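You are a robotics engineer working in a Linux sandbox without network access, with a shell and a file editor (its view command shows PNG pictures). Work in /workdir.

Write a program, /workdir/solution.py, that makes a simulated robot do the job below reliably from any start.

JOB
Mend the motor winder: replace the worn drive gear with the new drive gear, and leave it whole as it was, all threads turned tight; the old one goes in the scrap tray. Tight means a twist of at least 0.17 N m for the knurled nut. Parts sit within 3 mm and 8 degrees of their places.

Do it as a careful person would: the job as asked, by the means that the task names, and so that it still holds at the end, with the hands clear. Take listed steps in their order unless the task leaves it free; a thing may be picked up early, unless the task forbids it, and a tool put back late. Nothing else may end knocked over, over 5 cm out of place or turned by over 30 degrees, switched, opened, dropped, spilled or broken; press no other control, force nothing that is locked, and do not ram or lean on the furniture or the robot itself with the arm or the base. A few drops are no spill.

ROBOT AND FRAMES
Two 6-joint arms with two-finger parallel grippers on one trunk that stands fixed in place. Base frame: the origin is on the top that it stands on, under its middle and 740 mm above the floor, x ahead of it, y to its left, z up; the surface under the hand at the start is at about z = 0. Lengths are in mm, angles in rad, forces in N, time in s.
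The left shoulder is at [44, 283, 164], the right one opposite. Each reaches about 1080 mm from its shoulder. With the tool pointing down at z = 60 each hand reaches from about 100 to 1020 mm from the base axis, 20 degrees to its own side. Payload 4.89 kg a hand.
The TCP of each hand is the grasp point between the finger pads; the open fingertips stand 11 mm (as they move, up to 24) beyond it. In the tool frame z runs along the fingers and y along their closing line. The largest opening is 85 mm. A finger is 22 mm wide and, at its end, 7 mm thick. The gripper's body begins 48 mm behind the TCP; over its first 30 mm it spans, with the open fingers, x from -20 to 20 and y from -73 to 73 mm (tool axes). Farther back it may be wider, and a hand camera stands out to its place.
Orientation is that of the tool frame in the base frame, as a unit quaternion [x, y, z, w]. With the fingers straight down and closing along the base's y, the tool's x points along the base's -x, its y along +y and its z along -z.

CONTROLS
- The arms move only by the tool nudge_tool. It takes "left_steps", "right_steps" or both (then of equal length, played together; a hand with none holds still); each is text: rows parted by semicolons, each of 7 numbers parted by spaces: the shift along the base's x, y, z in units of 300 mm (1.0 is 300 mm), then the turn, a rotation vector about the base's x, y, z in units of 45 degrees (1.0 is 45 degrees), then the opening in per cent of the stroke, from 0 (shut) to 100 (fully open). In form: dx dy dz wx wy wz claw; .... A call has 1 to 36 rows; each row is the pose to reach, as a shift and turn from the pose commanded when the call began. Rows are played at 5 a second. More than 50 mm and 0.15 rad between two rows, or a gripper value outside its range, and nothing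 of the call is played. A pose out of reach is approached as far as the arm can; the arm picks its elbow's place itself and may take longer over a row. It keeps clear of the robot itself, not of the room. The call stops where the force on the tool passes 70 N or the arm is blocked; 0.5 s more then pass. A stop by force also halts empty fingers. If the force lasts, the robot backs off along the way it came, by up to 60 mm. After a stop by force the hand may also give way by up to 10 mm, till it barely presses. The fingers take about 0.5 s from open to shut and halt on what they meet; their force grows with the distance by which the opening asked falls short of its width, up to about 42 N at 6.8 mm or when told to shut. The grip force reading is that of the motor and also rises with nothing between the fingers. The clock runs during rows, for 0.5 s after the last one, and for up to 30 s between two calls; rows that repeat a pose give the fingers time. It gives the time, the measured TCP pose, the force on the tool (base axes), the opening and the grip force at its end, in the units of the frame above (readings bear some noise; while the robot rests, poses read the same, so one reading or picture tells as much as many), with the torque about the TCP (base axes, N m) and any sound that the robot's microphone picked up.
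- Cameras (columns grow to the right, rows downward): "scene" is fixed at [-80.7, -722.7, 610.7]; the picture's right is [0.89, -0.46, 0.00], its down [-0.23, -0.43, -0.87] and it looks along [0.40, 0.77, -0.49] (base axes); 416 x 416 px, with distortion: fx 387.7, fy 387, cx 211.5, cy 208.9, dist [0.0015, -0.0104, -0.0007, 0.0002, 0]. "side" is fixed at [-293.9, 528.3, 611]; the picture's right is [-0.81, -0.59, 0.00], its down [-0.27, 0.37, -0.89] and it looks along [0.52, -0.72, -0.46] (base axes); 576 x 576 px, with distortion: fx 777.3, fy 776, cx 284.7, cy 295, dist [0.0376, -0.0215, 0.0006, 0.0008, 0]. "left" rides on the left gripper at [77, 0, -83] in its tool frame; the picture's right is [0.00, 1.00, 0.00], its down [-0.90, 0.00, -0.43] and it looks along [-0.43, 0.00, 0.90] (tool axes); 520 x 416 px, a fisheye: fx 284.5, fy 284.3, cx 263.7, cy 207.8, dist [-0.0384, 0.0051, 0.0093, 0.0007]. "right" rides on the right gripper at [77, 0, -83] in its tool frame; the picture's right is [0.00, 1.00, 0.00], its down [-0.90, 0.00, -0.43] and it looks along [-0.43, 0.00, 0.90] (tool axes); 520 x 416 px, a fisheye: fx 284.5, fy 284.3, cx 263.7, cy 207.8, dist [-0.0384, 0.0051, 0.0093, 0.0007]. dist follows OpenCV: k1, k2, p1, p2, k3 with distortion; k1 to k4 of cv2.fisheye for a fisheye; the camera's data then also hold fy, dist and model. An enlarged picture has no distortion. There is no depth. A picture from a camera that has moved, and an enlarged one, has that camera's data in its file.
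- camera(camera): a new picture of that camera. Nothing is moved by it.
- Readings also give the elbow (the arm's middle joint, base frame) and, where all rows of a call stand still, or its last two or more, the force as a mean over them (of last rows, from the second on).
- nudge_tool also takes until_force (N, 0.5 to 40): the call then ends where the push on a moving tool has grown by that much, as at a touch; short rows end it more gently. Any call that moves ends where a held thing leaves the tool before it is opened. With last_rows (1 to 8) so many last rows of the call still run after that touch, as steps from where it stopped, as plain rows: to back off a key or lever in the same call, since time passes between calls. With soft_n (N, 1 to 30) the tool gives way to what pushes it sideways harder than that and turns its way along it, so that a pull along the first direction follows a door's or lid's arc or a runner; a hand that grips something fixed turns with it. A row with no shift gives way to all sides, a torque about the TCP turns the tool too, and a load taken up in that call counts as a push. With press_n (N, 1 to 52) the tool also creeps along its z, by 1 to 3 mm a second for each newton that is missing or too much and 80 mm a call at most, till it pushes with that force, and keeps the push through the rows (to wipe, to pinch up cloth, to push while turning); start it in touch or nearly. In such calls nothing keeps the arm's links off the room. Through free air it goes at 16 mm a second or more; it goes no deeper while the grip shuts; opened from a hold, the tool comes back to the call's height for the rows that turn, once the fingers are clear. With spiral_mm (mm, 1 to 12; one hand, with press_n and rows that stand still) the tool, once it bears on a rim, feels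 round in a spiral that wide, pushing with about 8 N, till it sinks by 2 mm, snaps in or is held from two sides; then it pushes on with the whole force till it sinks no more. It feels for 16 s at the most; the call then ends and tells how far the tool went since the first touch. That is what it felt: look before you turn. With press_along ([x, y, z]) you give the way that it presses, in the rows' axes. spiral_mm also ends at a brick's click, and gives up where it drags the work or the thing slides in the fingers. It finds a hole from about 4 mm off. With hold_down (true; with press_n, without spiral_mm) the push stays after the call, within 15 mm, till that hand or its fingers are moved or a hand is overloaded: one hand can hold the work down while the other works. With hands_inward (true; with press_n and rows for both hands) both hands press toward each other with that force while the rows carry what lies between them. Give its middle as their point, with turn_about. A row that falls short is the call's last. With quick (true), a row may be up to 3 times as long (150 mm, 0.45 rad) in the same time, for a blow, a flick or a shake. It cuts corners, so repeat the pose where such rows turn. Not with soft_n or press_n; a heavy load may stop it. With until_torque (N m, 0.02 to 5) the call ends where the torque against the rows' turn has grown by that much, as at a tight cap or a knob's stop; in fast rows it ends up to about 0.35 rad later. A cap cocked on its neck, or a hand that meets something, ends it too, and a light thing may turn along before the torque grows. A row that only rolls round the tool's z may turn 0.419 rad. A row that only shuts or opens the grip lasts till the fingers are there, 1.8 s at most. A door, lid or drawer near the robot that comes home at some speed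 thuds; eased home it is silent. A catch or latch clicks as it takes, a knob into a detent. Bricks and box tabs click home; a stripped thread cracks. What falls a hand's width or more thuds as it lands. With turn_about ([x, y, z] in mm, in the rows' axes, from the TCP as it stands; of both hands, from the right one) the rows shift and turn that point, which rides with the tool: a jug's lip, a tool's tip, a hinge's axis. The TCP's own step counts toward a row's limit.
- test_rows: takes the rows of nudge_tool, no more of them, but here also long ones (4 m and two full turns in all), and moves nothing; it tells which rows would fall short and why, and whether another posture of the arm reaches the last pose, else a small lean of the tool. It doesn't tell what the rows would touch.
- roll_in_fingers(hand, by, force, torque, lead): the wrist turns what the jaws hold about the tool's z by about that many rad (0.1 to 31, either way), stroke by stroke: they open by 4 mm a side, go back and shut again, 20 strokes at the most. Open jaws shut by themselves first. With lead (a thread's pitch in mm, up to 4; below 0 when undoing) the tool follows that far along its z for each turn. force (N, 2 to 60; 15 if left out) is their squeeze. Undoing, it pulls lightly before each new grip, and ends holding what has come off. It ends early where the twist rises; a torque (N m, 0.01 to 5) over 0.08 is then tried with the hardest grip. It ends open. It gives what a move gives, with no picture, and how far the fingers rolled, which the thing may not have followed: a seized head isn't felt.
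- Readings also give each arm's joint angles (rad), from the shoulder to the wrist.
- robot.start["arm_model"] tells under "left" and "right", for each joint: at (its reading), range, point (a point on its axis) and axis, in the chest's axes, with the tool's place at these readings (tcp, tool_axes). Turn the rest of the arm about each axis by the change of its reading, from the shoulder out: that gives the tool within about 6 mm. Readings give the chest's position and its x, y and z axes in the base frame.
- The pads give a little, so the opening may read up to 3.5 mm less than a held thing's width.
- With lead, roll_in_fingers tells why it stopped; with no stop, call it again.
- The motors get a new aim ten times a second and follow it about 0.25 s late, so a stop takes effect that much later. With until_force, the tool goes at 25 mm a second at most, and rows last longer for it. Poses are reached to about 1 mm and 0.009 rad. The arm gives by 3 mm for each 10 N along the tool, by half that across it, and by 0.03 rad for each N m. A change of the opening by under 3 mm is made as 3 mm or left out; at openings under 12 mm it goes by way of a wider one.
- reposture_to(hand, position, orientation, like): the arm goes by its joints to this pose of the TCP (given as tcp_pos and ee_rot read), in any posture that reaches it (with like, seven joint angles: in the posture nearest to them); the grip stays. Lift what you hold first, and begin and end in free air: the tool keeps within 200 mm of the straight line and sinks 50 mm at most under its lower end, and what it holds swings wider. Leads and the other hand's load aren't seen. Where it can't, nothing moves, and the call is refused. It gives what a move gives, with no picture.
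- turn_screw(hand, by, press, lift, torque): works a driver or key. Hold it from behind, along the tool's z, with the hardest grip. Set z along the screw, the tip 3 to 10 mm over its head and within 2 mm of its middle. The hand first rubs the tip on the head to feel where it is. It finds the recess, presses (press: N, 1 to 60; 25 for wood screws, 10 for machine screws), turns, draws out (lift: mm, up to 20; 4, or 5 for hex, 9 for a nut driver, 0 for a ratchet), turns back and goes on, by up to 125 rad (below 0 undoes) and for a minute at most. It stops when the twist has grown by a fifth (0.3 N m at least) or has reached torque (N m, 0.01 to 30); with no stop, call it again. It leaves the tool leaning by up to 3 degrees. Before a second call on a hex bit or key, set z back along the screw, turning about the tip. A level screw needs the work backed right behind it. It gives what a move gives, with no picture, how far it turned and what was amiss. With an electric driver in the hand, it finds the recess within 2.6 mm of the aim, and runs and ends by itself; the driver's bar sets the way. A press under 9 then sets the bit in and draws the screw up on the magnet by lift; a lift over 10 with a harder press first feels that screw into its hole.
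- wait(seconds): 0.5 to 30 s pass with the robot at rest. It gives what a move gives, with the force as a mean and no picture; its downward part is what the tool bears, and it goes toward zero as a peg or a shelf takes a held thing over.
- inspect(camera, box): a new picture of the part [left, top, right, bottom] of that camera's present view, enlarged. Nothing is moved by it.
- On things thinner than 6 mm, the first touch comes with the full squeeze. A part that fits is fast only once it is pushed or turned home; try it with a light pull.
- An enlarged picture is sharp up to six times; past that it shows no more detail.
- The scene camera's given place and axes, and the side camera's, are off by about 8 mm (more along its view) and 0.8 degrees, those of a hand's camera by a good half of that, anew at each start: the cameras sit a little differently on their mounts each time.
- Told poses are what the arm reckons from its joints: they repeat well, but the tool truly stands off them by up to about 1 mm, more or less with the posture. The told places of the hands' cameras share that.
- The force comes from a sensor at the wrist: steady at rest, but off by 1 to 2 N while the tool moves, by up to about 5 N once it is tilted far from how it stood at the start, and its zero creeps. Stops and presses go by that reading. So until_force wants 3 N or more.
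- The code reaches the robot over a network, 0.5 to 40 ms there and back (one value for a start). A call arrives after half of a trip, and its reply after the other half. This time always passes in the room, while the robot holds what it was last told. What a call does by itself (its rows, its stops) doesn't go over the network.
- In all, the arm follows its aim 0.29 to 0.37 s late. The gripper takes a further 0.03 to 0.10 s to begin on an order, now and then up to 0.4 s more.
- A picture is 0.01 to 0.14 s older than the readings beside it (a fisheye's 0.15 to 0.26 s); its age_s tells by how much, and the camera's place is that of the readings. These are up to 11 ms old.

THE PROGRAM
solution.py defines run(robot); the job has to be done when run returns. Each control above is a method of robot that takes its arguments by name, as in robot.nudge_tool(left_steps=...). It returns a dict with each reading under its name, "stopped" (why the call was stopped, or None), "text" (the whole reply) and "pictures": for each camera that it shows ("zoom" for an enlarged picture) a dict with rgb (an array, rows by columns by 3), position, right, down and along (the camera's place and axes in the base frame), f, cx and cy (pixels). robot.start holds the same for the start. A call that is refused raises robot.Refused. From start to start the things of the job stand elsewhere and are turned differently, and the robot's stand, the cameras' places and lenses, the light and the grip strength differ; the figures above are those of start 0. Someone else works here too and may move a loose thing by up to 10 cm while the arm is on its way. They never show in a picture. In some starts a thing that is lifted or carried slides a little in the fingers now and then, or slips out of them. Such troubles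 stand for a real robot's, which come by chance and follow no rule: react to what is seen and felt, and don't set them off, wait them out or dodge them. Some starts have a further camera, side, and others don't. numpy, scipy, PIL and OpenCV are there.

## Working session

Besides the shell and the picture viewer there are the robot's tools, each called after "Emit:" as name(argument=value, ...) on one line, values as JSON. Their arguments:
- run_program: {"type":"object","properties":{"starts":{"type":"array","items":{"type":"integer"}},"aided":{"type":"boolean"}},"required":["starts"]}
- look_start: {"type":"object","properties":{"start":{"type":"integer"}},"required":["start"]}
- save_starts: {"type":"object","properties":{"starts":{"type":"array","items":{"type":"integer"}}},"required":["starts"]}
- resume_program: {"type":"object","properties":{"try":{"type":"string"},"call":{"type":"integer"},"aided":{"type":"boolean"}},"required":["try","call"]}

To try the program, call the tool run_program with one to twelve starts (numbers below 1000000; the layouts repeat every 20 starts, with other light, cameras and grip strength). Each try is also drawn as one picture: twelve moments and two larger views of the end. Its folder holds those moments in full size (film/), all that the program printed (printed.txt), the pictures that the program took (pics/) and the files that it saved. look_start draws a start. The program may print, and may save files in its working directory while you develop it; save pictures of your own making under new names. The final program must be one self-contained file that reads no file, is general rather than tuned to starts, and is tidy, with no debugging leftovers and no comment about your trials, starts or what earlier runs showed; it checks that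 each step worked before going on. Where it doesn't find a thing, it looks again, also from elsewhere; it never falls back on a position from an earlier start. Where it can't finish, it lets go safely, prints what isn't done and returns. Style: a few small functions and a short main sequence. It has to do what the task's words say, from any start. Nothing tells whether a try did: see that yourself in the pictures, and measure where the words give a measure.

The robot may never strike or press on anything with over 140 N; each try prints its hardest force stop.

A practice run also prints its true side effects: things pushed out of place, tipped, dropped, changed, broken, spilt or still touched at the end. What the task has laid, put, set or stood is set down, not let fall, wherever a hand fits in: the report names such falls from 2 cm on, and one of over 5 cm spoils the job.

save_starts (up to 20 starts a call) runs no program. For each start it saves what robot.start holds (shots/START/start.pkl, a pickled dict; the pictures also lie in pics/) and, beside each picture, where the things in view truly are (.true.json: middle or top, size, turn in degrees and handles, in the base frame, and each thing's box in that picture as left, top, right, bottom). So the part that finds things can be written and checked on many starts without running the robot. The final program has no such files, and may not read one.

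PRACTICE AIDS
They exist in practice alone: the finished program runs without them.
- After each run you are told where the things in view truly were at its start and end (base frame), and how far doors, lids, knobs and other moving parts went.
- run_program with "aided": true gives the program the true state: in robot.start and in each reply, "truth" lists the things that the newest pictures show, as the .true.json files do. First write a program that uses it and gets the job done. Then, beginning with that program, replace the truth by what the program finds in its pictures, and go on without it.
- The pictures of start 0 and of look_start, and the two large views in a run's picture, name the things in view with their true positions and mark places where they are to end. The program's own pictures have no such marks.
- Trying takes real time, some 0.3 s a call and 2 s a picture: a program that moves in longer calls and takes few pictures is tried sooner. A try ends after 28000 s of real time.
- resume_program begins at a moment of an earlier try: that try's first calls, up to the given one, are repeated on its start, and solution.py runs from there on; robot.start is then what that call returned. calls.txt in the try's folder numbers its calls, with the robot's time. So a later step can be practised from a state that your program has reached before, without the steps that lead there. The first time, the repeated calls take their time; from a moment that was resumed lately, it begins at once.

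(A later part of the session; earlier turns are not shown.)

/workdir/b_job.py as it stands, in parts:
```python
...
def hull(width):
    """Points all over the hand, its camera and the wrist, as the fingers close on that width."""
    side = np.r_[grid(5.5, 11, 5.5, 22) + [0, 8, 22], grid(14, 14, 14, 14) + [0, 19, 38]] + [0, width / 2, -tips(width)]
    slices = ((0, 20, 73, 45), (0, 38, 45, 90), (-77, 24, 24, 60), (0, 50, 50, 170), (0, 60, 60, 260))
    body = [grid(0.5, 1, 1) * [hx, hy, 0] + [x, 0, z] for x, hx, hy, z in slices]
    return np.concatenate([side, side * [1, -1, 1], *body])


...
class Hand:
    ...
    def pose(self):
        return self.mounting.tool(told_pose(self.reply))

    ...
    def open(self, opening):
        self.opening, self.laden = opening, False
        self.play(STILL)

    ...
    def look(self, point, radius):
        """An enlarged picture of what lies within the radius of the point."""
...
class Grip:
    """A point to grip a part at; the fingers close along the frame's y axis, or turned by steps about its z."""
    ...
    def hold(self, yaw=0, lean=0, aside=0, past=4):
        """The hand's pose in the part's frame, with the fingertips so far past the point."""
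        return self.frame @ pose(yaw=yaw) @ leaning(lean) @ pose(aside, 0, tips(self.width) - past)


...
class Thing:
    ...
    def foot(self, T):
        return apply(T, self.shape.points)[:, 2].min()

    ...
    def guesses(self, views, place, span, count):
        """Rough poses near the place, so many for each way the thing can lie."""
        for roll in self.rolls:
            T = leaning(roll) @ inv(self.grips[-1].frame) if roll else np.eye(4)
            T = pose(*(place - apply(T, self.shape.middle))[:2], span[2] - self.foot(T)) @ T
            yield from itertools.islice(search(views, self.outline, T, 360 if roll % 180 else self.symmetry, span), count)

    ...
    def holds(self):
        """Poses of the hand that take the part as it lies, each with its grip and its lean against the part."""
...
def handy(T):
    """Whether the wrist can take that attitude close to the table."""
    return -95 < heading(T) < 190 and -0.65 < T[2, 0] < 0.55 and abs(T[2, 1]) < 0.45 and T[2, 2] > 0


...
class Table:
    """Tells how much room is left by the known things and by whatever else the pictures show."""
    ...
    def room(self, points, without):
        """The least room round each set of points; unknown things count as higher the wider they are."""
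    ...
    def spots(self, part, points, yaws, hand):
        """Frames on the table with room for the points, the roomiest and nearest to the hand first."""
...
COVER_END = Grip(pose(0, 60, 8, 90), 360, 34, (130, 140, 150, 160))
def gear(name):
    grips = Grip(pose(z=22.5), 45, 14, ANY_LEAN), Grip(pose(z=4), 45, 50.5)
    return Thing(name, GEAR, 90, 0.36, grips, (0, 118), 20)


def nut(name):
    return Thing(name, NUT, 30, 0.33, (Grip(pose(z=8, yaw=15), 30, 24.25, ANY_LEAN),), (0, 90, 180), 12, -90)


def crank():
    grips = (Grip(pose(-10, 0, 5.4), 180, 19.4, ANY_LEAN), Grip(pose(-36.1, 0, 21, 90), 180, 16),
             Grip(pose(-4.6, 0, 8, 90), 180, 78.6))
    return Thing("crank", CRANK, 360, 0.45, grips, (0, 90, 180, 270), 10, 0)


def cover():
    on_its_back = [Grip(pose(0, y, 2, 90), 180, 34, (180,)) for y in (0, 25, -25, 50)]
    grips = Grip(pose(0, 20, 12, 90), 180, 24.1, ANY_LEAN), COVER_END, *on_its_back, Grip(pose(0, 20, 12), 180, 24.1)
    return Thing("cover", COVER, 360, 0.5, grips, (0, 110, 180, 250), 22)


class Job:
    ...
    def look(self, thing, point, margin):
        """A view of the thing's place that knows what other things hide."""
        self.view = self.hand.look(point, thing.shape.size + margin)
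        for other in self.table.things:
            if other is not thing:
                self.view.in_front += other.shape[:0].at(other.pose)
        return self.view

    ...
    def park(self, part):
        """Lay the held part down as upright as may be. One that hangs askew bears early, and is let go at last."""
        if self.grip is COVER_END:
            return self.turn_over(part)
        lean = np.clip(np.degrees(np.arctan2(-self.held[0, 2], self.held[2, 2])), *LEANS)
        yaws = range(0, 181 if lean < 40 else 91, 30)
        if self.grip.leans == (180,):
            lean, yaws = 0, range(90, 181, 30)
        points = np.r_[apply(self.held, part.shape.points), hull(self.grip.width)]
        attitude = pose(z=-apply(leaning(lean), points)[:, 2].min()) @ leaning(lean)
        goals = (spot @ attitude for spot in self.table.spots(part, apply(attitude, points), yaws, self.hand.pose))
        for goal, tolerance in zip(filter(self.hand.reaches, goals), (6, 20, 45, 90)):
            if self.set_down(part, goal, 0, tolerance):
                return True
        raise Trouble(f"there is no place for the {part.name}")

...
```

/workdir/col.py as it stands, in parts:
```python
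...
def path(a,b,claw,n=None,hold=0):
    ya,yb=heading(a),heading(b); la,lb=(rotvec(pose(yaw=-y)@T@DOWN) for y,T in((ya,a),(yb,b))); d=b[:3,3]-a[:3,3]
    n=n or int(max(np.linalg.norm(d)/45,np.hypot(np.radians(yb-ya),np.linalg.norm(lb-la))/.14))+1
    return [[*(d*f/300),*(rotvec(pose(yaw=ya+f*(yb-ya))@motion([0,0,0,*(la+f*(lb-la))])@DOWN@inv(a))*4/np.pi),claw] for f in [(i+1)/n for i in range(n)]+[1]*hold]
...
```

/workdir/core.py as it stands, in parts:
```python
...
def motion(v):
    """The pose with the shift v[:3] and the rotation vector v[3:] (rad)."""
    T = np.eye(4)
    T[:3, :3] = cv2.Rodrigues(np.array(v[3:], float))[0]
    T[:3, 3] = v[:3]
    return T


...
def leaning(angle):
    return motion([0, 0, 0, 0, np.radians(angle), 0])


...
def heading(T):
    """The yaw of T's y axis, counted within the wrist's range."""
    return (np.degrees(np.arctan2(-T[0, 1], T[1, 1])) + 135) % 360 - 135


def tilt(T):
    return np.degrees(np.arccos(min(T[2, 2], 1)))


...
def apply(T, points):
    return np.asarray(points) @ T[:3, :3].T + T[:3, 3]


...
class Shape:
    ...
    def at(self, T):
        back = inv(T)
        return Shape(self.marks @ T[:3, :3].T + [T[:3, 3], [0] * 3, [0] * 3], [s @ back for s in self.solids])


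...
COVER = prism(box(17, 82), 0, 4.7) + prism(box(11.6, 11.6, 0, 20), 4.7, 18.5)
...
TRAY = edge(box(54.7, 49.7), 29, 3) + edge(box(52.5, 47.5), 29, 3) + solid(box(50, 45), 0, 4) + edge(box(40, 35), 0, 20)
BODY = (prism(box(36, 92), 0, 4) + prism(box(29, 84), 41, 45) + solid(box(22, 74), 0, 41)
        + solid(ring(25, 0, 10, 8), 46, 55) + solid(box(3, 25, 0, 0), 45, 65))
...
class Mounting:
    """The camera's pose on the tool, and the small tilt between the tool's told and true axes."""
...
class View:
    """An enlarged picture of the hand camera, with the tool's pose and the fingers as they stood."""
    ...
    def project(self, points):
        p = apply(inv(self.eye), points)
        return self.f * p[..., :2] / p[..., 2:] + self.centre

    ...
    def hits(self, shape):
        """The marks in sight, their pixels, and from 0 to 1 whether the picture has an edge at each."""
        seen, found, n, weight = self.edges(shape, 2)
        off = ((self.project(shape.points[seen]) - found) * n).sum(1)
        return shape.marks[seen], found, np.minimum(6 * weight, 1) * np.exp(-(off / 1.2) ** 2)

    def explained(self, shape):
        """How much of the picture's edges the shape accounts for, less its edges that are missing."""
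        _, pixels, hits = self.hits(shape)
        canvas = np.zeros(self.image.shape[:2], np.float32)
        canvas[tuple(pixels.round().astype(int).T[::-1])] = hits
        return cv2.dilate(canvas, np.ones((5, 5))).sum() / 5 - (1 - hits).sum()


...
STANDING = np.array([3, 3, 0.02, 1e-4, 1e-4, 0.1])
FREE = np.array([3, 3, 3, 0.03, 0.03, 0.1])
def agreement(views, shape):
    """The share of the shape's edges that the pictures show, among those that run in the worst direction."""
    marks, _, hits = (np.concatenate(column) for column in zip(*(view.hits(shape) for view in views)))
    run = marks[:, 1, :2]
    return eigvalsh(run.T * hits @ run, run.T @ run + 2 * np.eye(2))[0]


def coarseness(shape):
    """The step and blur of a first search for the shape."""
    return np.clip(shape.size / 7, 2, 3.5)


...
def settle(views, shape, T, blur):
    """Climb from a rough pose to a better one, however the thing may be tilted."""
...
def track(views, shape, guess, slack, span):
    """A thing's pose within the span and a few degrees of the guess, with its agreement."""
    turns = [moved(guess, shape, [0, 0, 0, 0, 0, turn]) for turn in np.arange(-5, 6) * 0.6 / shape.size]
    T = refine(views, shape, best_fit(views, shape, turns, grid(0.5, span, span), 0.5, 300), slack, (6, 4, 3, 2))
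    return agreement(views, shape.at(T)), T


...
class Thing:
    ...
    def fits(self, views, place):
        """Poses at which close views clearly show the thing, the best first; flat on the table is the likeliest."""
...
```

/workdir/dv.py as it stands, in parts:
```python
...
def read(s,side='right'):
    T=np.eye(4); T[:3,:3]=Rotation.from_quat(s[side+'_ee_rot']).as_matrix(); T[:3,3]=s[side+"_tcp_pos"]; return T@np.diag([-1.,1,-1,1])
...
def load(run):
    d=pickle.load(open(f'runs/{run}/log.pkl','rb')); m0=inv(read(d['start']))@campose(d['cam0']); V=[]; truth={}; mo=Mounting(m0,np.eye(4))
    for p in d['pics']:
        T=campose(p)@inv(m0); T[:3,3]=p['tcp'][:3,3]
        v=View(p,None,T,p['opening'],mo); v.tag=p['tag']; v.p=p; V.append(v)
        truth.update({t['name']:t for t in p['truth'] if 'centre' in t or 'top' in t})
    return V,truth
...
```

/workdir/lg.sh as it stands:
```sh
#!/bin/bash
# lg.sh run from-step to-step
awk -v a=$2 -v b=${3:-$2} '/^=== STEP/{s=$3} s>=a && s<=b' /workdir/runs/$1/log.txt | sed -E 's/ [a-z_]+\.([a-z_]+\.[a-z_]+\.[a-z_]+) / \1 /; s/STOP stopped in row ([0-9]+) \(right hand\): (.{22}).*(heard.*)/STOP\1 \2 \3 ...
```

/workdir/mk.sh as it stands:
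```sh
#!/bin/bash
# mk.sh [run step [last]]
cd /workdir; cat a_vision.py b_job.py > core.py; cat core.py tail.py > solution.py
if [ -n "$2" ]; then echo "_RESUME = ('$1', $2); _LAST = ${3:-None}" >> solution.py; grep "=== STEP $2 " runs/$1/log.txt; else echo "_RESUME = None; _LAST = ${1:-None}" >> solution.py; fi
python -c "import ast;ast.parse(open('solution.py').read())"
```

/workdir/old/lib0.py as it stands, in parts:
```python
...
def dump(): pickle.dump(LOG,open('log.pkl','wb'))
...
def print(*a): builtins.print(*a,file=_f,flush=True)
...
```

```bash
cd /workdir && python - <<'EOF'
s = open('b_job.py').read()
def rep(a, b, n=1):
    global s
    assert s.count(a) == n, (a, s.count(a))
    s = s.replace(a, b)
rep('''        yaws = range(0, 181 if lean < 40 else 91, 30)
        if self.grip.leans == (180,):
            lean, yaws = 0, range(90, 181, 30)
        points = np.r_[apply(self.held, part.shape.points), hull(self.grip.width)]
''', '''        yaws = range(0, 181 if lean < 40 else 91, 30)
        points = np.r_[apply(self.held, part.shape.points), hull(self.grip.width)]
        if self.grip.leans == (180,):   # the cover stays on its back, with room to take it by its end
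            lean, next_hold = 0, self.held @ COVER_END.hold(lean=150)
            yaws = [yaw for yaw in range(-90, 181, 30) if handy(pose(yaw=yaw) @ next_hold)]
            points = np.r_[points, apply(next_hold, hull(COVER_END.width))]
''')
open('b_job.py', 'w').write(s)
s = open('a_vision.py').read()
rep('np.arccos(min(T[2, 2], 1))', 'np.arccos(np.clip(T[2, 2], -1, 1))')
open('a_vision.py', 'w').write(s)
EOF
./mk.sh 021_start134 7 8
cat > t15.py <<'EOF'
import pickle, sys, numpy as np, cv2
from core import *
run, step = sys.argv[1], int(sys.argv[2])
n, blob = pickle.load(open(f'runs/{run}/rec.pkl', 'rb'))['states'][step]; st = pickle.loads(blob)
things = [Thing("winder", BODY, 360, .4), Thing("scrap tray", TRAY, 180, .3), crank(), cover(), nut("right nut"), nut("left nut"), gear("worn gear"), gear("new gear")]
for t in things: t.pose, t.seat = st['things'][t.name]
table = Table.__new__(Table); table.free = st['free']; table.things = things
c = things[3]
img = np.uint8(np.clip(table.free, -60, 60) * 2 + 128 + 0 * table.free); img = cv2.cvtColor(img, cv2.COLOR_GRAY2BGR); img[abs(table.free) < 2.1] = (255, 0, 0)
img = cv2.resize(img, None, fx=2, fy=2)
def draw(P, col):
    for p in P: cv2.circle(img, (int(p[0] + 100), int(p[1] + 460)), 1, col, -1)
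for t in things:
    if t is not c: draw(apply(t.pose, t.shape.points), (0, 140, 0))
c.pose = pose(297.4, 21.8, 18.2, 30.5) @ motion([0, 0, 0, 0, np.pi, 0]) @ motion([0, 0, 0, -np.radians(9), 0, 0])
print(tilt(c.pose), c.foot(c.pose), apply(c.pose, [0, 82, 0]))
draw(apply(c.pose, c.shape.points), (0, 0, 255))
for goal, grip, lean in c.holds():
    P = apply(goal, hull(34)); r = table.room(P[:, None], [c])
    print(lean, round(heading(goal)), goal[:3, 3].round(), r.min().round(1), P[r.argmin()].round())
for sign in (1, -1):
    held = inv(Grip(pose(0, 0, 2, 90), 180, 34).hold(90 + 90 * sign, 180))
    nh = held @ COVER_END.hold(lean=150)
    yaws = [yaw for yaw in range(-90, 181, 30) if handy(pose(yaw=yaw) @ nh)]
    pts = np.r_[apply(held, c.shape.points), hull(34), apply(nh, hull(34))]; pts[:, 2] -= pts[:, 2].min()
    print(yaws, [(T[:2, 3].round().tolist(), round(heading(T)), round(table.room(apply(T, pts), [c]))) for T in table.spots(c, pts, yaws, pose(200, 0, 0, 90))][:8])
held = inv(COVER_END.hold(0, 150)); pivot = apply(held, [0, 64, 2]); length = 146; print('pivot', pivot)
arc = [pose(1.1 * length * (np.cos(angle) - 1), 0, length * np.sin(angle)) @ leaning((tilt(held) - 75) * np.degrees(angle) / 75) @ pose(*-pivot) for angle in np.radians(np.linspace(75, 6, 36))]
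print('far end', apply(arc[0] @ held, [0, -82, 0]).round(1), 'tilt', tilt(arc[0] @ held), arc[0][:3, 3], arc[-1][:3, 3])
flat = pose(-64, 0, 0, -90); print(apply(flat, [[0, -82, 0], [0, 64, 0]]).round())
pts = np.concatenate([apply(flat, c.shape.points), *(apply(T, hull(34)) for T in arc[::7])])
print([(T[:2, 3].round().tolist(), round(heading(T)), round(table.room(apply(T, pts), [c]))) for T in table.spots(c, pts, (60, 90, 120), pose(200, 0, 0, 90))])
cv2.imwrite('m1.png', img)
EOF
python t15.py 021_start134 7
```

```text
=== STEP 7 fit cover after call 498 cpu 396
171.00000000000003 0.7302386659039186 [256.29424267  91.58372821  31.02762613]
140 -60 [262.  82.  35.] 0.8 [215.  64.  49.]
150 -60 [263.  80.  37.] -2.0 [213.  66.  33.]
160 -60 [265.  77.  38.] -3.7 [215.  64.  37.]
180 -60 [299.  20.  34.] 8.8 [277.  -4.  21.]
180 120 [299.  20.  34.] 8.8 [277.  -4.  21.]
180 -60 [286.  41.  38.] 5.6 [236.  27.  42.]
180 120 [286.  41.  38.] 5.6 [236.  27.  42.]
180 -60 [311.  -2.  30.] 2.0 [284. -15.  14.]
180 120 [311.  -2.  30.] 1.8 [387. -84.  74.]
180 -60 [274.  62.  42.] 0.1 [231.  37.  44.]
180 120 [274.  62.  42.] 0.1 [231.  37.  44.]
[-90, -60, -30, 0, 90, 120, 150, 180] [([128.0, 84.0], 90, 20), ([116.0, 36.0], 90, 7), ([116.0, 120.0], 90, 20), ([116.0, -48.0], -90, 7), ([164.0, 144.0], 120, 6), ([236.0, -240.0], 150, 7), ([116.0, -84.0], -90, 6), ([152.0, -144.0], -90, 6)]
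[-90, -60, -30, 0, 30, 60, 90, 120, 150, 180] [([116.0, -48.0], 90, 7), ([128.0, 84.0], -90, 20), ([116.0, -84.0], 90, 6), ([152.0, -144.0], 90, 6), ([116.0, 36.0], -90, 7), ([116.0, -120.0], 90, 7), ([140.0, 120.0], -60, 8), ([236.0, -240.0], -30, 7)]
pivot [-4.64101615e-01  2.44929360e-16 -1.11317080e+01]
far end [-154.9   -0.    -0.5] tilt 75.0 [-1.08161139e+02 -2.44929360e-16  1.43457981e+02] [ 7.45355945e-01 -2.44929360e-16  2.62833712e+01]
[[-146.   -0.    0.]
 [   0.    0.    0.]]
[([284.0, 96.0], 120, 11), ([308.0, 36.0], 90, 6), ([128.0, 96.0], 90, 20), ([164.0, 108.0], 60, 6), ([176.0, -180.0], 60, 22), ([116.0, -48.0], 90, 3), ([212.0, -168.0], 120, 6), ([116.0, 36.0], 90, 7), ([128.0, 132.0], 90, 20), ([140.0, -180.0], 60, 27), ([128.0, -144.0], 60, 15), ([116.0, -84.0], 90, 6), ([116.0, 168.0], 90, 27), ([152.0, 168.0], 60, 7), ([116.0, 204.0], 90, 19)]
```

View /workdir/m1.png

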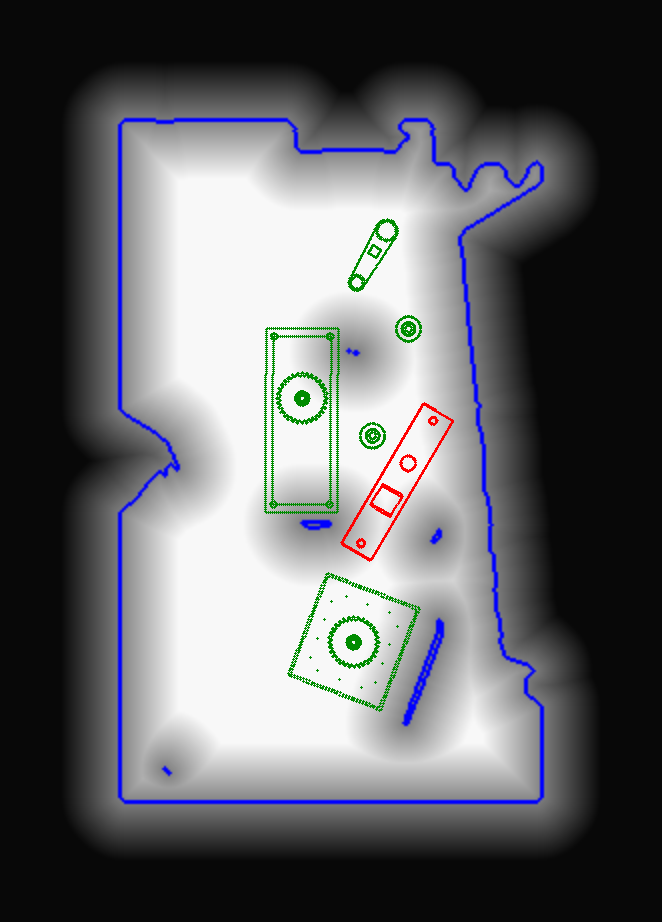

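Emit:
resume_program(try="021_start134", call=515, aided=true)

```text
start 134: the program ran to its end; ended at 1561 s after 256 calls; force stops 0; side effects: none; picture: runs/026_start134/film.png
truly, at the start (base frame, mm): double gear middle [202.0, -30.0, 56.0], turned -90.0 degrees; new drive gear middle [302.0, 54.0, 22.0], turned 56.0 degrees; winder cover middle [202.0, -40.0, 76.0], turned -90.0 degrees; winder crank middle [197.0, -62.0, 104.0], turned 180.0 degrees; knurled nut middle [202.0, 32.0, 77.0], turned -90.0 degrees; knurled nut middle [202.0, -112.0, 77.0], turned -90.0 degrees; worn drive gear middle [202.0, -62.0, 77.0], turned -90.0 degrees; scrap tray top [254.0, 181.0, 4.0], turned -69.0 degrees; winder leaflet middle [478.0, -28.0, 133.0], turned -96.0 degrees; scrap tray middle [254.0, 181.0, 15.0], turned -69.0 degrees; clamp bar middle [407.0, -365.0, 16.0], turned 0.0 degrees
truly, at the end (base frame, mm): double gear middle [202.0, -30.0, 56.0], turned -90.0 degrees; new drive gear middle [202.0, -62.0, 77.0], turned 90.0 degrees; winder cover middle [128.0, 82.0, 8.0], turned -90.0 degrees; winder crank middle [273.0, -205.0, 16.0], turned 120.0 degrees; knurled nut middle [273.0, -25.0, 7.0], turned 67.0 degrees; knurled nut middle [308.0, -132.0, 7.0], turned 15.0 degrees; worn drive gear middle [255.0, 182.0, 26.0], turned -46.0 degrees; scrap tray top [255.0, 182.0, 4.0], turned -69.0 degrees; winding hook middle [202.0, 2.0, 38.0], turned to 0.3 degrees (shut 0.0, open 360.0); scrap tray middle [255.0, 182.0, 15.0], turned -69.0 degrees; winder leaflet middle [478.0, -28.0, 133.0], turned -96.0 degrees; water bottle middle [-210.0, 298.0, 237.0], turned -90.0 degrees
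truly, parts that move: winding hook turns from 0 (shut) to 360 (open) degrees: 0.3 at the start, 0.3 to 0.3 on the way, 0.3 at the end
Trying again: the cover is not where it should be.
Trying again: the fingers did not shut on the part.
Trying again: the fingers did not shut on the part.
Trying again: the fingers did not shut on the part.
Trying again: the cover is not where it should be.
Trying again: the fingers did not shut on the part.
step 7 call 754 <run_path>.Trouble: the cover could not be brought to its place
```

```bash
cd /workdir && W=170 ./lg.sh 026_start134 7 7 | grep -v "find.look\|survey\|find.travel\|go_over\|TEST every\|approach.feel" | head -90
```

```text
=== STEP 7 fit cover after call 498 cpu 1
499 take.travel.go t1021 201.8 -39.7 150.0 y60.3 t(0.4 0.2) F [-0.7,-0.2,-0.1] Tz 0.0 op 23.9   
    CHOSE of 8 128.4 132.1 31.1 y60.2 t(0.0 -0.0) w 24.1 room 34.2 lean 0
503 sees.look.look PIC winder co [161,108,11] y-112.0 t167 f-14.0
    FIT COVER 0.08 130.5 117.4 0.0 y-25.3 t(0.0 0.0)  from guess 9.1 8.2 0.0 y4.5 t(-0.0 0.0)  in hand -11.9 -8.8 -149.7 y-85.6 t(-0.1 0.2)
    FIND cover last 118.5 114.8 0.0 y-29.8 t(0.0 0.0)
    FOUND cover [161.3 107.6  12.1] tilt 166 cpu 106
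531 take.travel.go t1144 202.2 -39.2 149.9 y179.8 t(0.1 -0.2) F [-0.5,0.0,-0.2] Tz -0.01 op 38.0   
    CHOSE of 4 155.5 105.6 36.9 y66.2 t(-10.2 -9.2) w 34 room 15.3 lean 180
535 sees.look.look PIC winder co [161,108,11] y-112.0 t167 f-14.0
    FIT COVER 0.80 159.0 107.0 21.1 y-22.1 t(1.2 169.1)  from guess 0.2 0.0 -0.0 y0.0 t(0.0 -0.0)  in hand -11.0 11.5 -129.1 y-90.4 t(-0.0 179.8)
    CHOSE of 4 155.3 105.8 36.9 y66.2 t(-10.2 -9.2) w 34 room 15.6 lean 180
541 sees.look.look PIC winder co [161,108,11] y-112.0 t167 f-14.0
    FIT COVER 0.60 158.7 106.7 21.1 y-22.1 t(1.2 169.1)  from guess 0.2 -0.4 -0.1 y0.0 t(0.0 -0.0)  in hand -0.5 -0.2 -38.8 y-89.9 t(-0.0 179.9)
544 shut_on.shut.open t1164 154.4 106.0 36.8 y66.2 t(-9.9 -9.2) F [-1.2,-0.9,0.2] Tz 0.02 op 34.0   
545 take.feel t1166 154.9 105.6 61.8 y66.2 t(-9.9 -9.2) F [-0.8,-0.7,-1.2] Tz 0.0 op 34.0 {'force': 12}  
546 take.rise.go t1167 155.1 105.3 150.3 y66.3 t(-10.0 -9.2) F [-0.2,-0.3,-1.1] Tz -0.02 op 34.0   
548 set_down.travel.go t1174 127.8 84.1 149.3 y90.0 t(0.2 -0.1) F [-0.5,-0.1,-0.3] Tz 0.0 op 34.0   
549 park.set_down.feel t1179 128.0 84.4 45.2 y90.0 t(-0.2 0.3) F [-0.3,-0.4,-0.2] Tz 0.01 op 34.0 {'force': 4}  
550 park.set_down.feel t1181 127.9 84.4 36.5 y90.0 t(-0.1 0.2) F [-0.3,-0.5,1.0] Tz 0.0 op 34.0 {'force': 4} STOP7 the force on the tool 
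551 set_down.release.open t1182 128.2 83.7 36.5 y90.0 t(-0.1 0.2) F [-0.4,-0.4,0.2] Tz -0.01 op 46.0   
552 release.let_go.go t1183 128.2 83.6 61.5 y90.0 t(-0.2 0.1) F [-0.7,-0.2,-0.2] Tz -0.03 op 46.0   
553 let_go.rise.go t1184 128.1 83.8 149.7 y90.0 t(-0.2 0.1) F [-0.8,-0.4,-0.5] Tz -0.03 op 46.0   
    FIND cover last 128.8 83.8 0.0 y0.1 t(0.0 0.0)
    FOUND cover [128.4  80.9  22.4] tilt 9 cpu 141
563 take.travel.go t1224 201.2 -39.9 149.7 y180.1 t(0.0 0.0) F [-0.7,-0.4,0.1] Tz -0.01 op 46.0   
    CHOSE of 15 127.8 97.3 47.1 y90.5 t(-1.0 -8.9) w 24.1 room 32.8 lean 0
567 sees.look.look PIC winder co [129,83,8] y-90.0 t171 f-14.0
    FIT COVER 0.60 128.5 82.2 13.2 y0.6 t(8.9 -1.0)  from guess -0.0 -0.1 0.0 y-0.0 t(-0.0 -0.0)  in hand -28.9 1.3 -133.8 y-89.8 t(-0.2 -0.0)
    CHOSE of 15 127.9 97.2 47.1 y90.5 t(-1.0 -8.9) w 24.1 room 32.6 lean 0
573 sees.look.look PIC winder co [129,83,8] y-90.0 t171 f-14.0
    FIT COVER 0.62 128.2 82.0 13.2 y0.7 t(8.9 -1.0)  from guess -0.3 -0.2 0.0 y0.1 t(0.0 0.0)  in hand -19.7 0.2 -53.1 y-89.8 t(-0.1 -0.0)
576 shut_on.shut.open t1242 127.7 96.5 46.7 y90.9 t(-0.8 -8.8) F [-0.2,-0.1,-0.7] Tz -0.01 op 0.0   
577 let_go.open t1243 127.7 96.5 46.7 y90.9 t(-0.8 -8.8) F [-0.4,-0.3,-0.5] Tz -0.01 op 14.0   
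578 let_go.go t1244 127.0 92.3 71.4 y90.9 t(-0.8 -8.8) F [-0.6,-0.7,-0.6] Tz -0.04 op 14.0   
579 let_go.rise.go t1246 127.4 92.5 150.5 y90.9 t(-0.8 -8.8) F [-0.4,-0.4,-0.7] Tz -0.04 op 14.0   
    FIND cover last 128.3 82.0 13.2 y1.2 t(8.8 -0.9)
    FOUND cover [128.4  81.1  22.6] tilt 9 cpu 165
589 take.travel.go t1281 201.5 -40.2 150.3 y180.0 t(-0.2 0.1) F [-0.6,-0.4,-0.2] Tz -0.02 op 14.0   
    CHOSE of 15 127.9 100.1 48.0 y90.5 t(-0.7 11.1) w 24.1 room 32.9 lean 20
593 sees.look.look PIC winder co [129,83,8] y-90.0 t171 f-14.0
    FIT COVER 0.60 128.5 82.4 13.5 y0.6 t(8.9 -0.7)  from guess 0.0 -0.0 0.0 y-0.0 t(-0.0 -0.0)  in hand -1.1 0.7 -139.1 y-90.2 t(19.9 -0.0)
    CHOSE of 15 127.9 100.1 48.0 y90.5 t(-0.7 11.1) w 24.1 room 32.9 lean 20
599 sees.look.look PIC winder co [129,83,8] y-90.0 t171 f-14.0
    FIT COVER 0.54 128.4 82.2 13.5 y0.6 t(8.9 -0.7)  from guess -0.1 -0.3 0.0 y-0.0 t(-0.0 -0.0)  in hand -10.4 0.2 -58.5 y-90.2 t(20.0 -0.0)
602 shut_on.shut.open t1299 127.9 100.1 48.3 y90.8 t(-0.6 11.2) F [0.0,-0.7,0.6] Tz -0.01 op 0.0   
603 let_go.open t1300 127.9 100.1 48.3 y90.8 t(-0.6 11.2) F [0.1,-0.6,0.6] Tz -0.01 op 14.0   
604 let_go.go t1301 127.3 104.1 72.7 y90.8 t(-0.6 11.0) F [0.2,-0.6,-0.3] Tz -0.02 op 14.0   
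605 let_go.rise.go t1302 127.4 104.4 150.2 y90.8 t(-0.6 11.0) F [-0.4,-1.2,-0.2] Tz -0.02 op 14.0   
    FIND cover last 129.2 82.1 13.7 y0.6 t(8.7 -0.7)
    FOUND cover [128.4  80.9  22.5] tilt 9 cpu 190
615 take.travel.go t1338 201.8 -40.2 150.2 y179.9 t(-0.1 -0.2) F [0.0,-0.2,0.1] Tz -0.02 op 14.0   
    CHOSE of 15 127.8 94.5 47.0 y90.5 t(-1.1 -28.9) w 24.1 room 17.6 lean 20
619 sees.look.look PIC winder co [129,83,8] y-90.0 t171 f-14.0
    FIT COVER 0.60 128.9 82.0 13.4 y0.6 t(8.9 -1.1)  from guess 0.3 -0.3 0.0 y-0.0 t(-0.0 -0.0)  in hand -55.8 0.9 -125.1 y-90.2 t(-19.9 0.0)
    CHOSE of 15 128.2 94.2 47.0 y90.4 t(-1.1 -28.9) w 24.1 room 17.2 lean 20
625 sees.look.look PIC winder co [129,83,8] y-90.0 t171 f-14.0
    FIT COVER 0.54 128.6 81.9 13.3 y0.6 t(8.9 -1.1)  from guess -0.4 -0.1 0.0 y-0.0 t(-0.0 -0.0)  in hand -27.4 0.3 -45.7 y-89.8 t(-20.2 -0.2)
628 shut_on.shut.open t1357 127.4 93.9 47.3 y90.4 t(-1.3 -28.5) F [-0.1,-0.2,-1.5] Tz 0.01 op 0.0   
629 let_go.open t1358 127.4 93.9 47.3 y90.4 t(-1.3 -28.5) F [0.0,-0.1,-1.4] Tz 0.01 op 14.0   
630 let_go.go t1359 127.1 82.3 69.3 y90.3 t(-1.2 -28.5) F [0.0,-0.5,-0.7] Tz -0.01 op 14.0   
631 let_go.rise.go t1360 127.6 81.1 149.6 y90.3 t(-1.2 -28.5) F [-0.2,-0.5,-1.1] Tz -0.02 op 14.0   
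    FIND cover last 128.6 81.7 13.5 y0.8 t(8.4 -1.2)
    FOUND cover [128.4  80.8  22.8] tilt 9 cpu 217
641 take.travel.go t1398 201.7 -39.6 150.6 y179.7 t(0.1 -0.3) F [-0.5,-0.5,0.3] Tz 0.0 op 14.0   
    CHOSE of 15 127.8 97.1 47.6 y90.5 t(-1.1 -9.0) w 24.1 room 32.5 lean 0
650 sees.look.look PIC winder co [129,83,8] y-90.0 t171 f-14.0
    FIT COVER 0.52 128.7 82.3 13.7 y0.6 t(9.0 -1.1)  from guess 0.2 0.1 -0.0 y-0.0 t(-0.0 -0.0)  in hand -28.4 1.0 -133.3 y-90.3 t(0.0 -0.1)
    CHOSE of 15 127.9 97.2 47.5 y90.4 t(-1.1 -9.0) w 24.1 room 32.5 lean 0
661 sees.look.look PIC winder co [129,83,8] y-90.0 t171 f-14.0
    FIT COVER 0.50 128.4 82.2 13.7 y0.7 t(9.0 -1.1)  from guess -0.4 -0.2 0.0 y0.1 t(0.0 0.0)  in hand -20.1 0.5 -53.9 y-89.8 t(0.0 0.0)
662 let_go.go t1411 126.8 89.8 94.1 y90.3 t(-1.1 -8.8) F [0.0,-0.8,-0.8] Tz -0.04 op 38.0   
663 let_go.rise.go t1412 126.7 89.4 150.2 y90.4 t(-1.0 -8.9) F [-0.3,-0.8,-0.2] Tz -0.02 op 38.0   
    FIND cover last 128.7 82.3 13.7 y0.6 t(9.0 -1.1)
    FOUND cover [128.3  80.8  22.6] tilt 9 cpu 246
673 take.travel.go t1451 201.6 -39.2 150.4 y179.9 t(-0.1 -0.1) F [-0.6,-0.6,0.0] Tz -0.01 op 38.0   
    CHOSE of 15 127.7 99.9 47.9 y90.5 t(-1.0 11.1) w 24.1 room 32.7 lean 20
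686 sees.look.look PIC winder co [129,83,8] y-90.0 t171 f-14.0
    FIT COVER 0.64 128.6 82.2 13.4 y0.6 t(8.9 -1.0)  from guess 0.2 -0.0 -0.0 y-0.0 t(-0.0 -0.0)  in hand -0.1 0.7 -139.5 y-90.1 t(20.0 -0.1)
    CHOSE of 15 127.9 99.9 47.9 y90.5 t(-1.0 11.1) w 24.1 room 32.7 lean 20
701 sees.look.look PIC winder co [129,83,8] y-90.0 t171 f-14.0
    FIT COVER 0.59 128.3 82.0 13.4 y0.6 t(8.9 -1.0)  from guess -0.3 -0.2 0.0 y-0.0 t(-0.0 -0.0)  in hand -10.9 0.9 -59.3 y-90.1 t(20.0 -0.1)
704 shut_on.shut.open t1470 127.3 100.3 47.3 y90.3 t(-1.2 11.0) F [0.2,-0.8,0.6] Tz -0.01 op 0.0   
705 let_go.open t1471 127.2 100.2 47.8 y90.3 t(-1.2 11.0) F [0.0,-0.6,0.5] Tz -0.01 op 14.0   
706 let_go.go t1472 126.1 104.4 72.2 y90.3 t(-1.2 11.0) F [-0.3,-0.2,0.3] Tz -0.03 op 14.0   
707 let_go.rise.go t1473 126.8 104.7 150.4 y90.3 t(-1.2 10.8) F [-0.3,-0.5,0.0] Tz -0.03 op 14.0   
    FIND cover last 128.3 82.0 13.4 y0.6 t(8.9 -1.0)
    FOUND cover [128.5  82.9   9.1] tilt 171 cpu 273
717 take.travel.go t1511 201.8 -39.4 149.9 y179.7 t(0.2 -0.3) F [0.0,-0.3,-0.2] Tz -0.01 op 14.0   
    CHOSE of 11 128.2 78.9 34.3 y90.5 t(-0.8 -8.9) w 34 room 14.5 lean 180
```

```bash
cd /workdir && cat fails.py | head -60; ls runs/026_start134/pics | head -30; cat mock.py | head -40
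```

```text
import sys,glob,re
S=dict(NUT=.33,GEAR=.36,COVER=.5,CRANK=.45,TRAY=.36)
for d in sorted(glob.glob(f'runs/{sys.argv[1]}*')):
    L=open(d+'/log.txt').read().split('\n'); last=''
    for i,l in enumerate(L):
        if 'STEP' in l: step=l.split()[2]
        if l.startswith('    FIT'):
            w=l.split()
            if float(w[2])<S[w[1]]+float(sys.argv[2] if len(sys.argv)>2 else 0):
                p=L[i-1].split(' PIC '); prev=[x for x in L[:i-2] if x[:1].isdigit() and 'look' not in x and 'TEST' not in x][-1].split()[1]
                print(d[-3:],'s'+step,p[0].split()[0],prev[-22:],' '.join(w[1:9]),'|',p[1].replace('knurled n ','').replace(', ',',')[:80] if len(p)>1 else '')
566_zoom.json
566_zoom.png
569_zoom.json
569_zoom.png
572_zoom.json
572_zoom.png
575_zoom.json
575_zoom.png
578_zoom.json
578_zoom.png
580_zoom.json
580_zoom.png
582_zoom.json
582_zoom.png
584_zoom.json
584_zoom.png
588_zoom.json
588_zoom.png
591_zoom.json
591_zoom.png
594_zoom.json
594_zoom.png
599_zoom.json
599_zoom.png
605_zoom.json
605_zoom.png
621_zoom.json
621_zoom.png
624_zoom.json
624_zoom.png
import sys,pickle,os,numpy as np
os.makedirs('/tmp/mock',exist_ok=True); src=open('/workdir/solution.py').read(); V=pickle.load(open('/workdir/shots/4/start.pkl','rb')); os.chdir('/tmp/mock')
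import types; m=types.ModuleType('sol'); sys.modules['sol']=m; exec(compile(src,'/workdir/solution.py','exec'),m.__dict__); g=m.__dict__
pose,inv,norm,Rotation=g['pose'],g['inv'],g['norm'],g['Rotation']
JOB=[]
ji=m.Job.__init__
def init(s,r): ji(s,r); JOB.append(s)
m.Job.__init__=init
class Fake:
    Refused=RuntimeError
    def __init__(s): s.start=V; s.T=m.told_pose(V); s.op=85; s.t=0; s.tw=0; s.turned=0; s.cam=inv(s.T)@m.camera_pose(V['pictures']['right'])
    def rep(s,stopped=None):
        return dict(time=s.t,right_tcp_pos=s.T[:3,3].round(1).tolist(),right_ee_rot=Rotation.from_matrix(s.T[:3,:3]*[-1,1,-1]).as_quat().tolist(),right_force=[0,0,0],right_torque=[0,0,s.tw],right_opening=s.op,stopped=stopped,text='')
    def nudge_tool(s,right_steps,left_steps=None,until_force=None,until_torque=None,**k):
        rows=np.array([[float(v) for v in r.split()] for r in right_steps.split(';')]); assert len(rows)<=36,len(rows); assert 0<=rows[:,6].min() and rows[:,6].max()<=100
        if left_steps: assert len(left_steps.split(';'))==len(rows)
        P=np.r_[[[0,0,0]],rows[:,:3]*300]; R=Rotation.from_rotvec(np.r_[[[0,0,0]],rows[:,3:6]*np.pi/4]); d=norm(np.diff(P,axis=0),axis=1); a=(R[1:]*R[:-1].inv()).magnitude()
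        assert d.max()<=50 and ((a<=.15)|((a<=.419)&(d<1e-6))).all(),(d,a)
        y0=m.heading(s.T); s.T=s.T.copy(); s.T[:3,3]+=P[-1]; s.T[:3,:3]=R[-1].as_matrix()@s.T[:3,:3]; s.t+=.2*len(rows)+.5; st=None; j=JOB[0]
        assert -112<m.heading(s.T)<215,m.heading(s.T)
        f=sys._getframe(); part=None
        while f and part is None: part=f.f_locals.get('part'); f=f.f_back
        if rows[-1,6]==0:
            s.op=part.width or 14
            if until_force and P[-1,2]<0:
                p=s.T@j.held; floor=0
                if part.seat is not None and norm((p-part.seat)[:2,3])<3: floor=part.seat[2,3]+(5.5 if part.shape is m.NUT else 0); s.turned=0
                elif norm((p-j.tray.pose)[:2,3])<30: floor=4
                if p[2,3]<floor: s.T[2,3]+=floor-p[2,3]; st='force'
            if until_torque:
                s.turned+=1
                if s.turned>=7: s.T=pose(*s.T[:3,3],60); st='torque'; s.tw=.05
            elif s.tw and rows[-1,5]<0: s.tw+=.054
        else: s.op=rows[-1,6]*.85; s.tw=0
        return s.rep(st)
    def test_rows(s,right_steps): assert len(right_steps.split(';'))<=36; return dict(text='every row is in reach')
    def wait(s,seconds): return s.rep()
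    def inspect(s,camera,box):
        assert 0<=box[0]<box[2]<=520 and 0<=box[1]<box[3]<=416,box
        C=s.T@s.cam; return dict(pictures=dict(zoom=dict(rgb=np.zeros((520,520,3),np.uint8)+100,f=200,cx=260,cy=260,position=C[:3,3],right=C[:3,0],down=C[:3,1],along=C[:3,2])))
```

```bash
cd /workdir && cat t9.py; python - <<'EOF'
import pickle
r = pickle.load(open('/workdir/runs/026_start134/rec.pkl','rb'))
print([(v['n'], v['who'][-18:]) for v in r['views']][:24])
import json; print(json.load(open('/workdir/runs/026_start134/pics/566_zoom.json')))
EOF
ls runs/026_start134/pics/*.png | wc -l
```

```text
from drops import *
import multiprocessing as mp
class R: start=pickle.load(open('shots/4/start.pkl','rb'))
def setup(dr):
    job=Job(R); job.winder.shape=BODY
    th={t.name:t for t in [job.winder,job.tray,job.new,job.worn,job.cover,job.crank,*job.nuts]}
    for k,t in th.items(): t.pose,t.seat=dr['st']['things'][k]
    job.table=Table.__new__(Table); job.table.free=dr['st']['free']; job.table.things=list(th.values())
    return job,th[dr['part']]
def recognise(thing,views,place,twins=[]):
    return sorted([(odds*sum(v.explained(thing.shape.at(T)) for v in views),share,T) for odds,share,T in thing.fits(views,place) if thing.foot(T)>-2.5 and all(norm((T - twin)[:3, 3]) > 12 for twin in twins)],key=lambda e:-e[0])
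def one(a):
    dr=one_drop(a); job,part=setup(dr); sh=part.shape; G=dr['G']; t=time.process_time()
    part.pose=pose(*dr['c'])
    S=[apply(T,sh.middle) for T in part.sightings(dr['wide'][:4])]; seen=[]
    for p in S:
        if all(norm((p-o)[:2])>=22 for o in seen): seen.append(p)
    rank=[i for i,p in enumerate(S) if norm((p-dr['c'])[:2])<30][:1],[i for i,p in enumerate(seen) if norm((p-dr['c'])[:2])<30][:1]; t1=time.process_time()
    if G is None: print(dr['name'],rank); return
    vs=dr['close']
    for v in vs: v.in_front+=BODY[:0].at(job.winder.pose)
    out=recognise(part,vs,dr['c']+[12,-15,0]); good=[e for e in out if e[1]>part.sure]
    _,q,T=(good or out)[0]; c=sh.middle
    ok=good and norm(apply(T,c)-dr['c'])<3 and abs(tilt(T)-dr['truth']['tilt'])<6 and (T[:3,2]@G[:3,2]>.8 or sh is COVER)
    pickle.dump(T,open(a.replace('/dr/','/fit_'),'wb'))
    wrong=[e for e in out if norm(apply(e[2],c)-dr['c'])>8 or e[2][:3,2]@T[:3,2]<.8]
    print('ok ' if ok else 'BAD',dr['name'],'rank',*rank,'tilt',dr['truth']['tilt'],'got %.0f'%tilt(T),(apply(T,c)-dr['c']).round(),'%.0f %.2f'%(_,q),'wrong %.0f %.2f'%(wrong[0][0],max(e[1] for e in wrong)) if wrong else '','t%.0f+%.0f'%(t1-t,time.process_time()-t1),flush=True)
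if __name__=='__main__':
    mp.Pool(2).map(one,files(sys.argv[1:]),1)
[(503, 'e.expect.sees.look'), (506, 'bring.find.look'), (509, 'bring.find.look'), (512, 'bring.find.look'), (515, 'find.places.survey'), (517, 'find.places.survey'), (519, 'find.places.survey'), (521, 'find.places.survey'), (524, 'bring.find.look'), (527, 'bring.find.look'), (530, 'bring.find.look'), (535, 'e.expect.sees.look'), (541, 'e.expect.sees.look'), (556, '.release.find.look'), (559, '.release.find.look'), (562, '.release.find.look'), (567, 'e.expect.sees.look'), (573, 'e.expect.sees.look'), (582, 'bring.find.look'), (585, 'bring.find.look'), (588, 'bring.find.look'), (593, 'e.expect.sees.look'), (599, 'e.expect.sees.look'), (608, 'bring.find.look')]
{'position': [89.7, 64.8, 232.1], 'right': [-0.8684, 0.4959, -0.0006], 'down': [0.4474, 0.7841, 0.4303], 'along': [0.2139, 0.3734, -0.9027], 'f': 367.4, 'cx': 264.9, 'cy': 382.0, 'age_s': 0.236}
46
```

```bash
cd /workdir && cat > rv.py <<'EOF'
"""rebuild the recorded views of a run"""
import pickle, glob, json, sys, time, numpy as np, cv2
from PIL import Image
from core import *
def load(run):
    r = pickle.load(open(f'runs/{run}/rec.pkl', 'rb')); M = Mounting(*r['mounting'])
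    fs = sorted(glob.glob(f'runs/{run}/pics/*_zoom.png'), key=lambda f: int(f.split('/')[-1].split('_')[0])); out = {}
    fs = fs[-len(r['views']):]
    for v, f in zip(r['views'][-len(fs):], fs):
        j = json.load(open(f[:-3] + 'json')); assert abs(j['f'] - v['f']) < .2, (f, v['n'])
        out[v['n']] = V = View(dict(rgb=np.array(Image.open(f).convert('RGB')), f=v['f'], cx=v['c'][0], cy=v['c'][1]), v['point'], v['told'], v['opening'], M); V.truth = v['truth']; V.who = v['who']
    return out, r
def show(views, shapes, name='m1.png'):
    rows = []
    for sh in shapes:
        row = []
        for v in views:
            im = np.uint8(v.image).copy()
            if sh is not None:
                m, px, h = v.hits(sh)
                for p, q in zip(v.project(m[:, 0]), h): cv2.circle(im, tuple(p.round().astype(int).tolist()), 1, (0, 255, 0) if q > .5 else (255, 0, 0), -1)
            row.append(im)
        rows.append(np.hstack(row))
    Image.fromarray(np.vstack(rows)).save(name)
EOF
cat > t16.py <<'EOF'
from rv import *
V, r = load('026_start134'); vs = [V[n] for n in (556, 559, 562)]; c = cover()
F = c.fits(vs, np.array([128.8, 83.8, 9]))
for T in F: print(apply(T, COVER.middle).round(1), round(tilt(T)), round(heading(T)), round(sum(v.explained(COVER.at(T)) for v in vs)), round(agreement(vs, COVER.at(T)), 2))
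q, T = track(vs, COVER, F[0] @ pose(z=4.7) @ leaning(180), FREE, 2); print('flip', q, apply(T, COVER.middle).round(1), tilt(T), sum(v.explained(COVER.at(T)) for v in vs))
show(vs, [None, COVER.at(F[0])])
EOF
python t16.py
```

```text
[128.4  80.9  22.4] 9 1 2152 0.65
[128.6  83.1   8.7] 171 1 2137 0.82
[128.4  80.9  22.4] 9 181 1909 0.54
flip 0.8242437248047981 [128.6  83.1   8.7] 171.0724537949078 2133.6227339631623
```

View /workdir/m1.png

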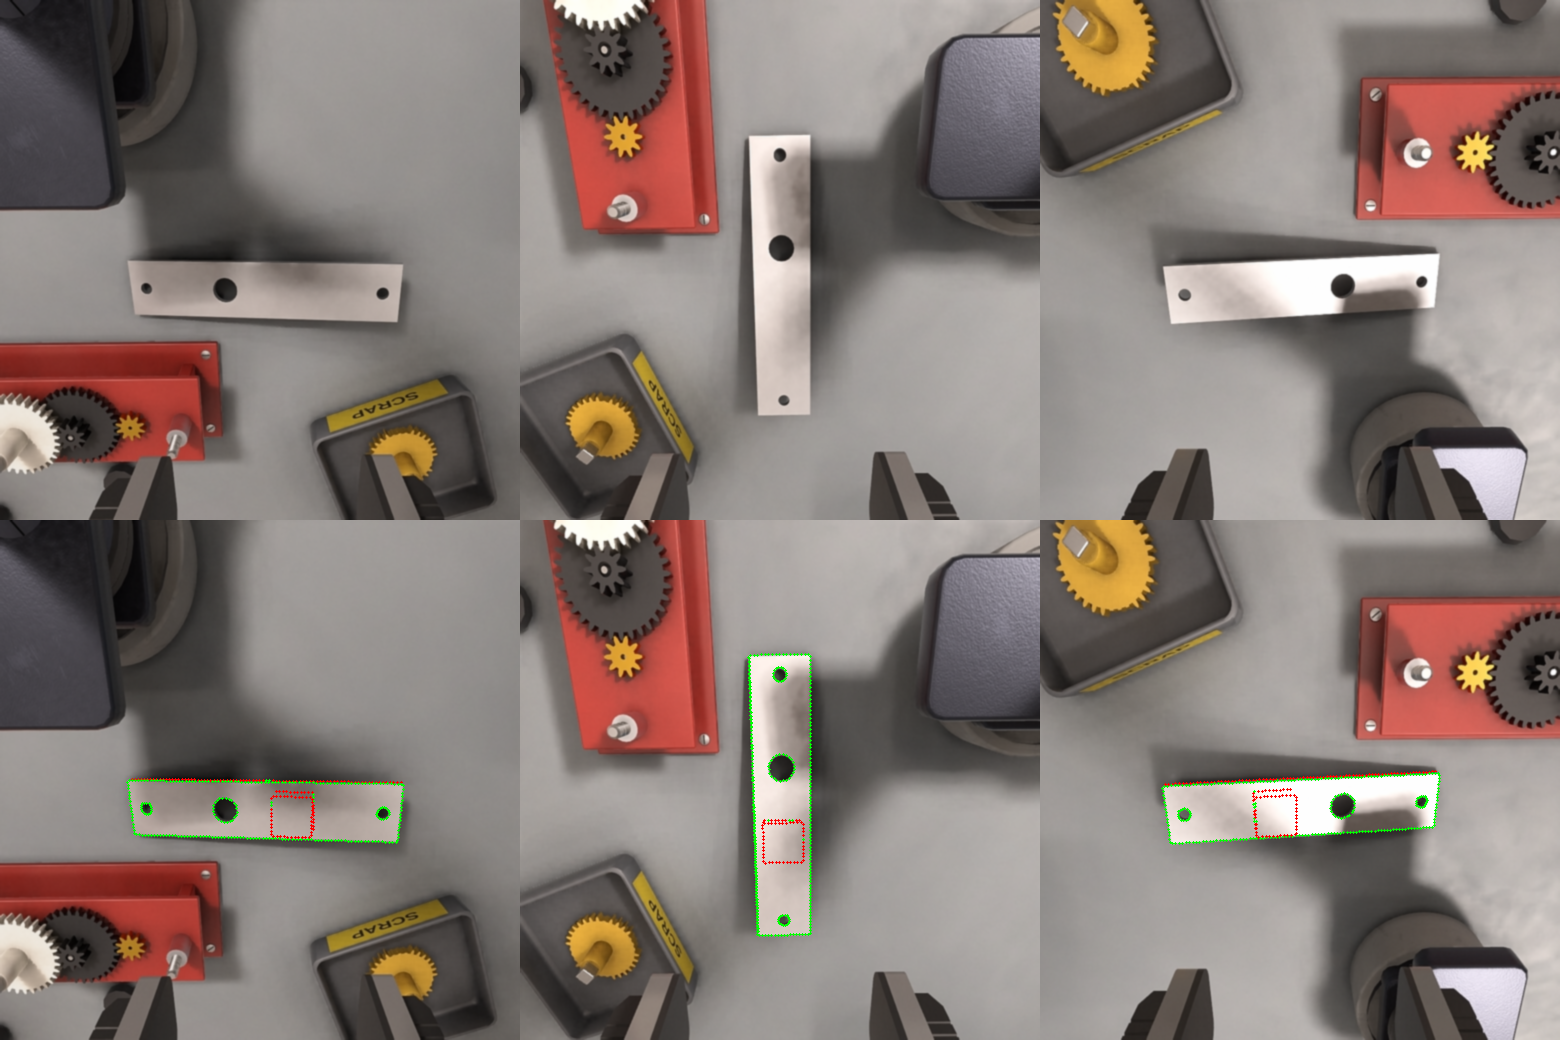

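```bash
cd /workdir && nproc && cat > t17.py <<'EOF'
from rv import *
import multiprocessing as mp, re, os
def cands(self, views, place):
    flat, found = list(self.guesses(views, place, (32, 32, 0), 4)), []
    for T in self.guesses(views, place, (32, 32, 40), 2):
        for shape, blur in ((self.outline, coarseness(self.outline)), (self.shape, 1.6), (self.shape, 0.9)):
            T = settle(views, shape, T, blur)
        found.append((1, *track(views, self.shape, T, FREE, 1)))
        flat += [pose(*T[:2, 3], 0, heading(T))] * bool(tilt(T) < 10 and T[2, 3] < 5)
    found += [(1.15, *track(views, self.shape, T, STANDING, 3)) for T in flat]
    return [(odds, share, sum(view.explained(self.shape.at(T)) for view in views), T) for odds, share, T in found if share > .6 * self.sure and self.foot(T) > -2.5]
def one(run):
    try: V, r = load(run)
    except Exception as e: print(run, 'skip', e); return
    L = open(f'runs/{run}/log.txt').read().split('\n'); out = []; ns = []
    mk = {'crank': crank(), 'cover': cover(), 'nut': nut('nut'), 'gear': gear('gear')}
    for l in L:
        if 'STEP' in l: st = pickle.loads(r['states'][int(l.split()[2])][1])
        if l.startswith('    FIND'): name = l.split(' last')[0][9:]; ns = []
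        if 'find.look.look PIC' in l: ns.append(int(l.split()[0]))
        if l.startswith('    FOUND') and name != 'scrap tray' and ns[-1] in V and ns[-3] in V:
            th = mk[name.split()[-1]]; vs = [V[n] for n in ns[-3:]]
            for v in vs: v.in_front += BODY[:0].at(st['things']['winder'][0])
            key = {'crank': 'crank', 'cover': 'cover', 'nut': 'nut'}.get(name.split()[-1], name.split()[0])
            tr = [t for t in vs[-1].truth or [] if 'centre' in t and key in t['name']]
            out.append(dict(run=run, n=ns[-1], name=name, truth=tr, c=cands(th, vs, np.array(vs[0].aim))))
    pickle.dump(out, open(f'/tmp/cands_{run}.pkl', 'wb')); print(run, len(out), flush=True)
runs = [os.path.basename(d) for p in sys.argv[1:] for d in sorted(glob.glob(f'runs/{p}*'))]
mp.Pool(2).map(one, runs, 1)
EOF
OMP_NUM_THREADS=1 timeout 570 python t17.py 026 025 022 021_start12
```

```text
2
026_start134 8
025_start134 8
022_start135 2
021_start126 6
021_start124 11
021_start128 5
021_start129 4
021_start127 8
```

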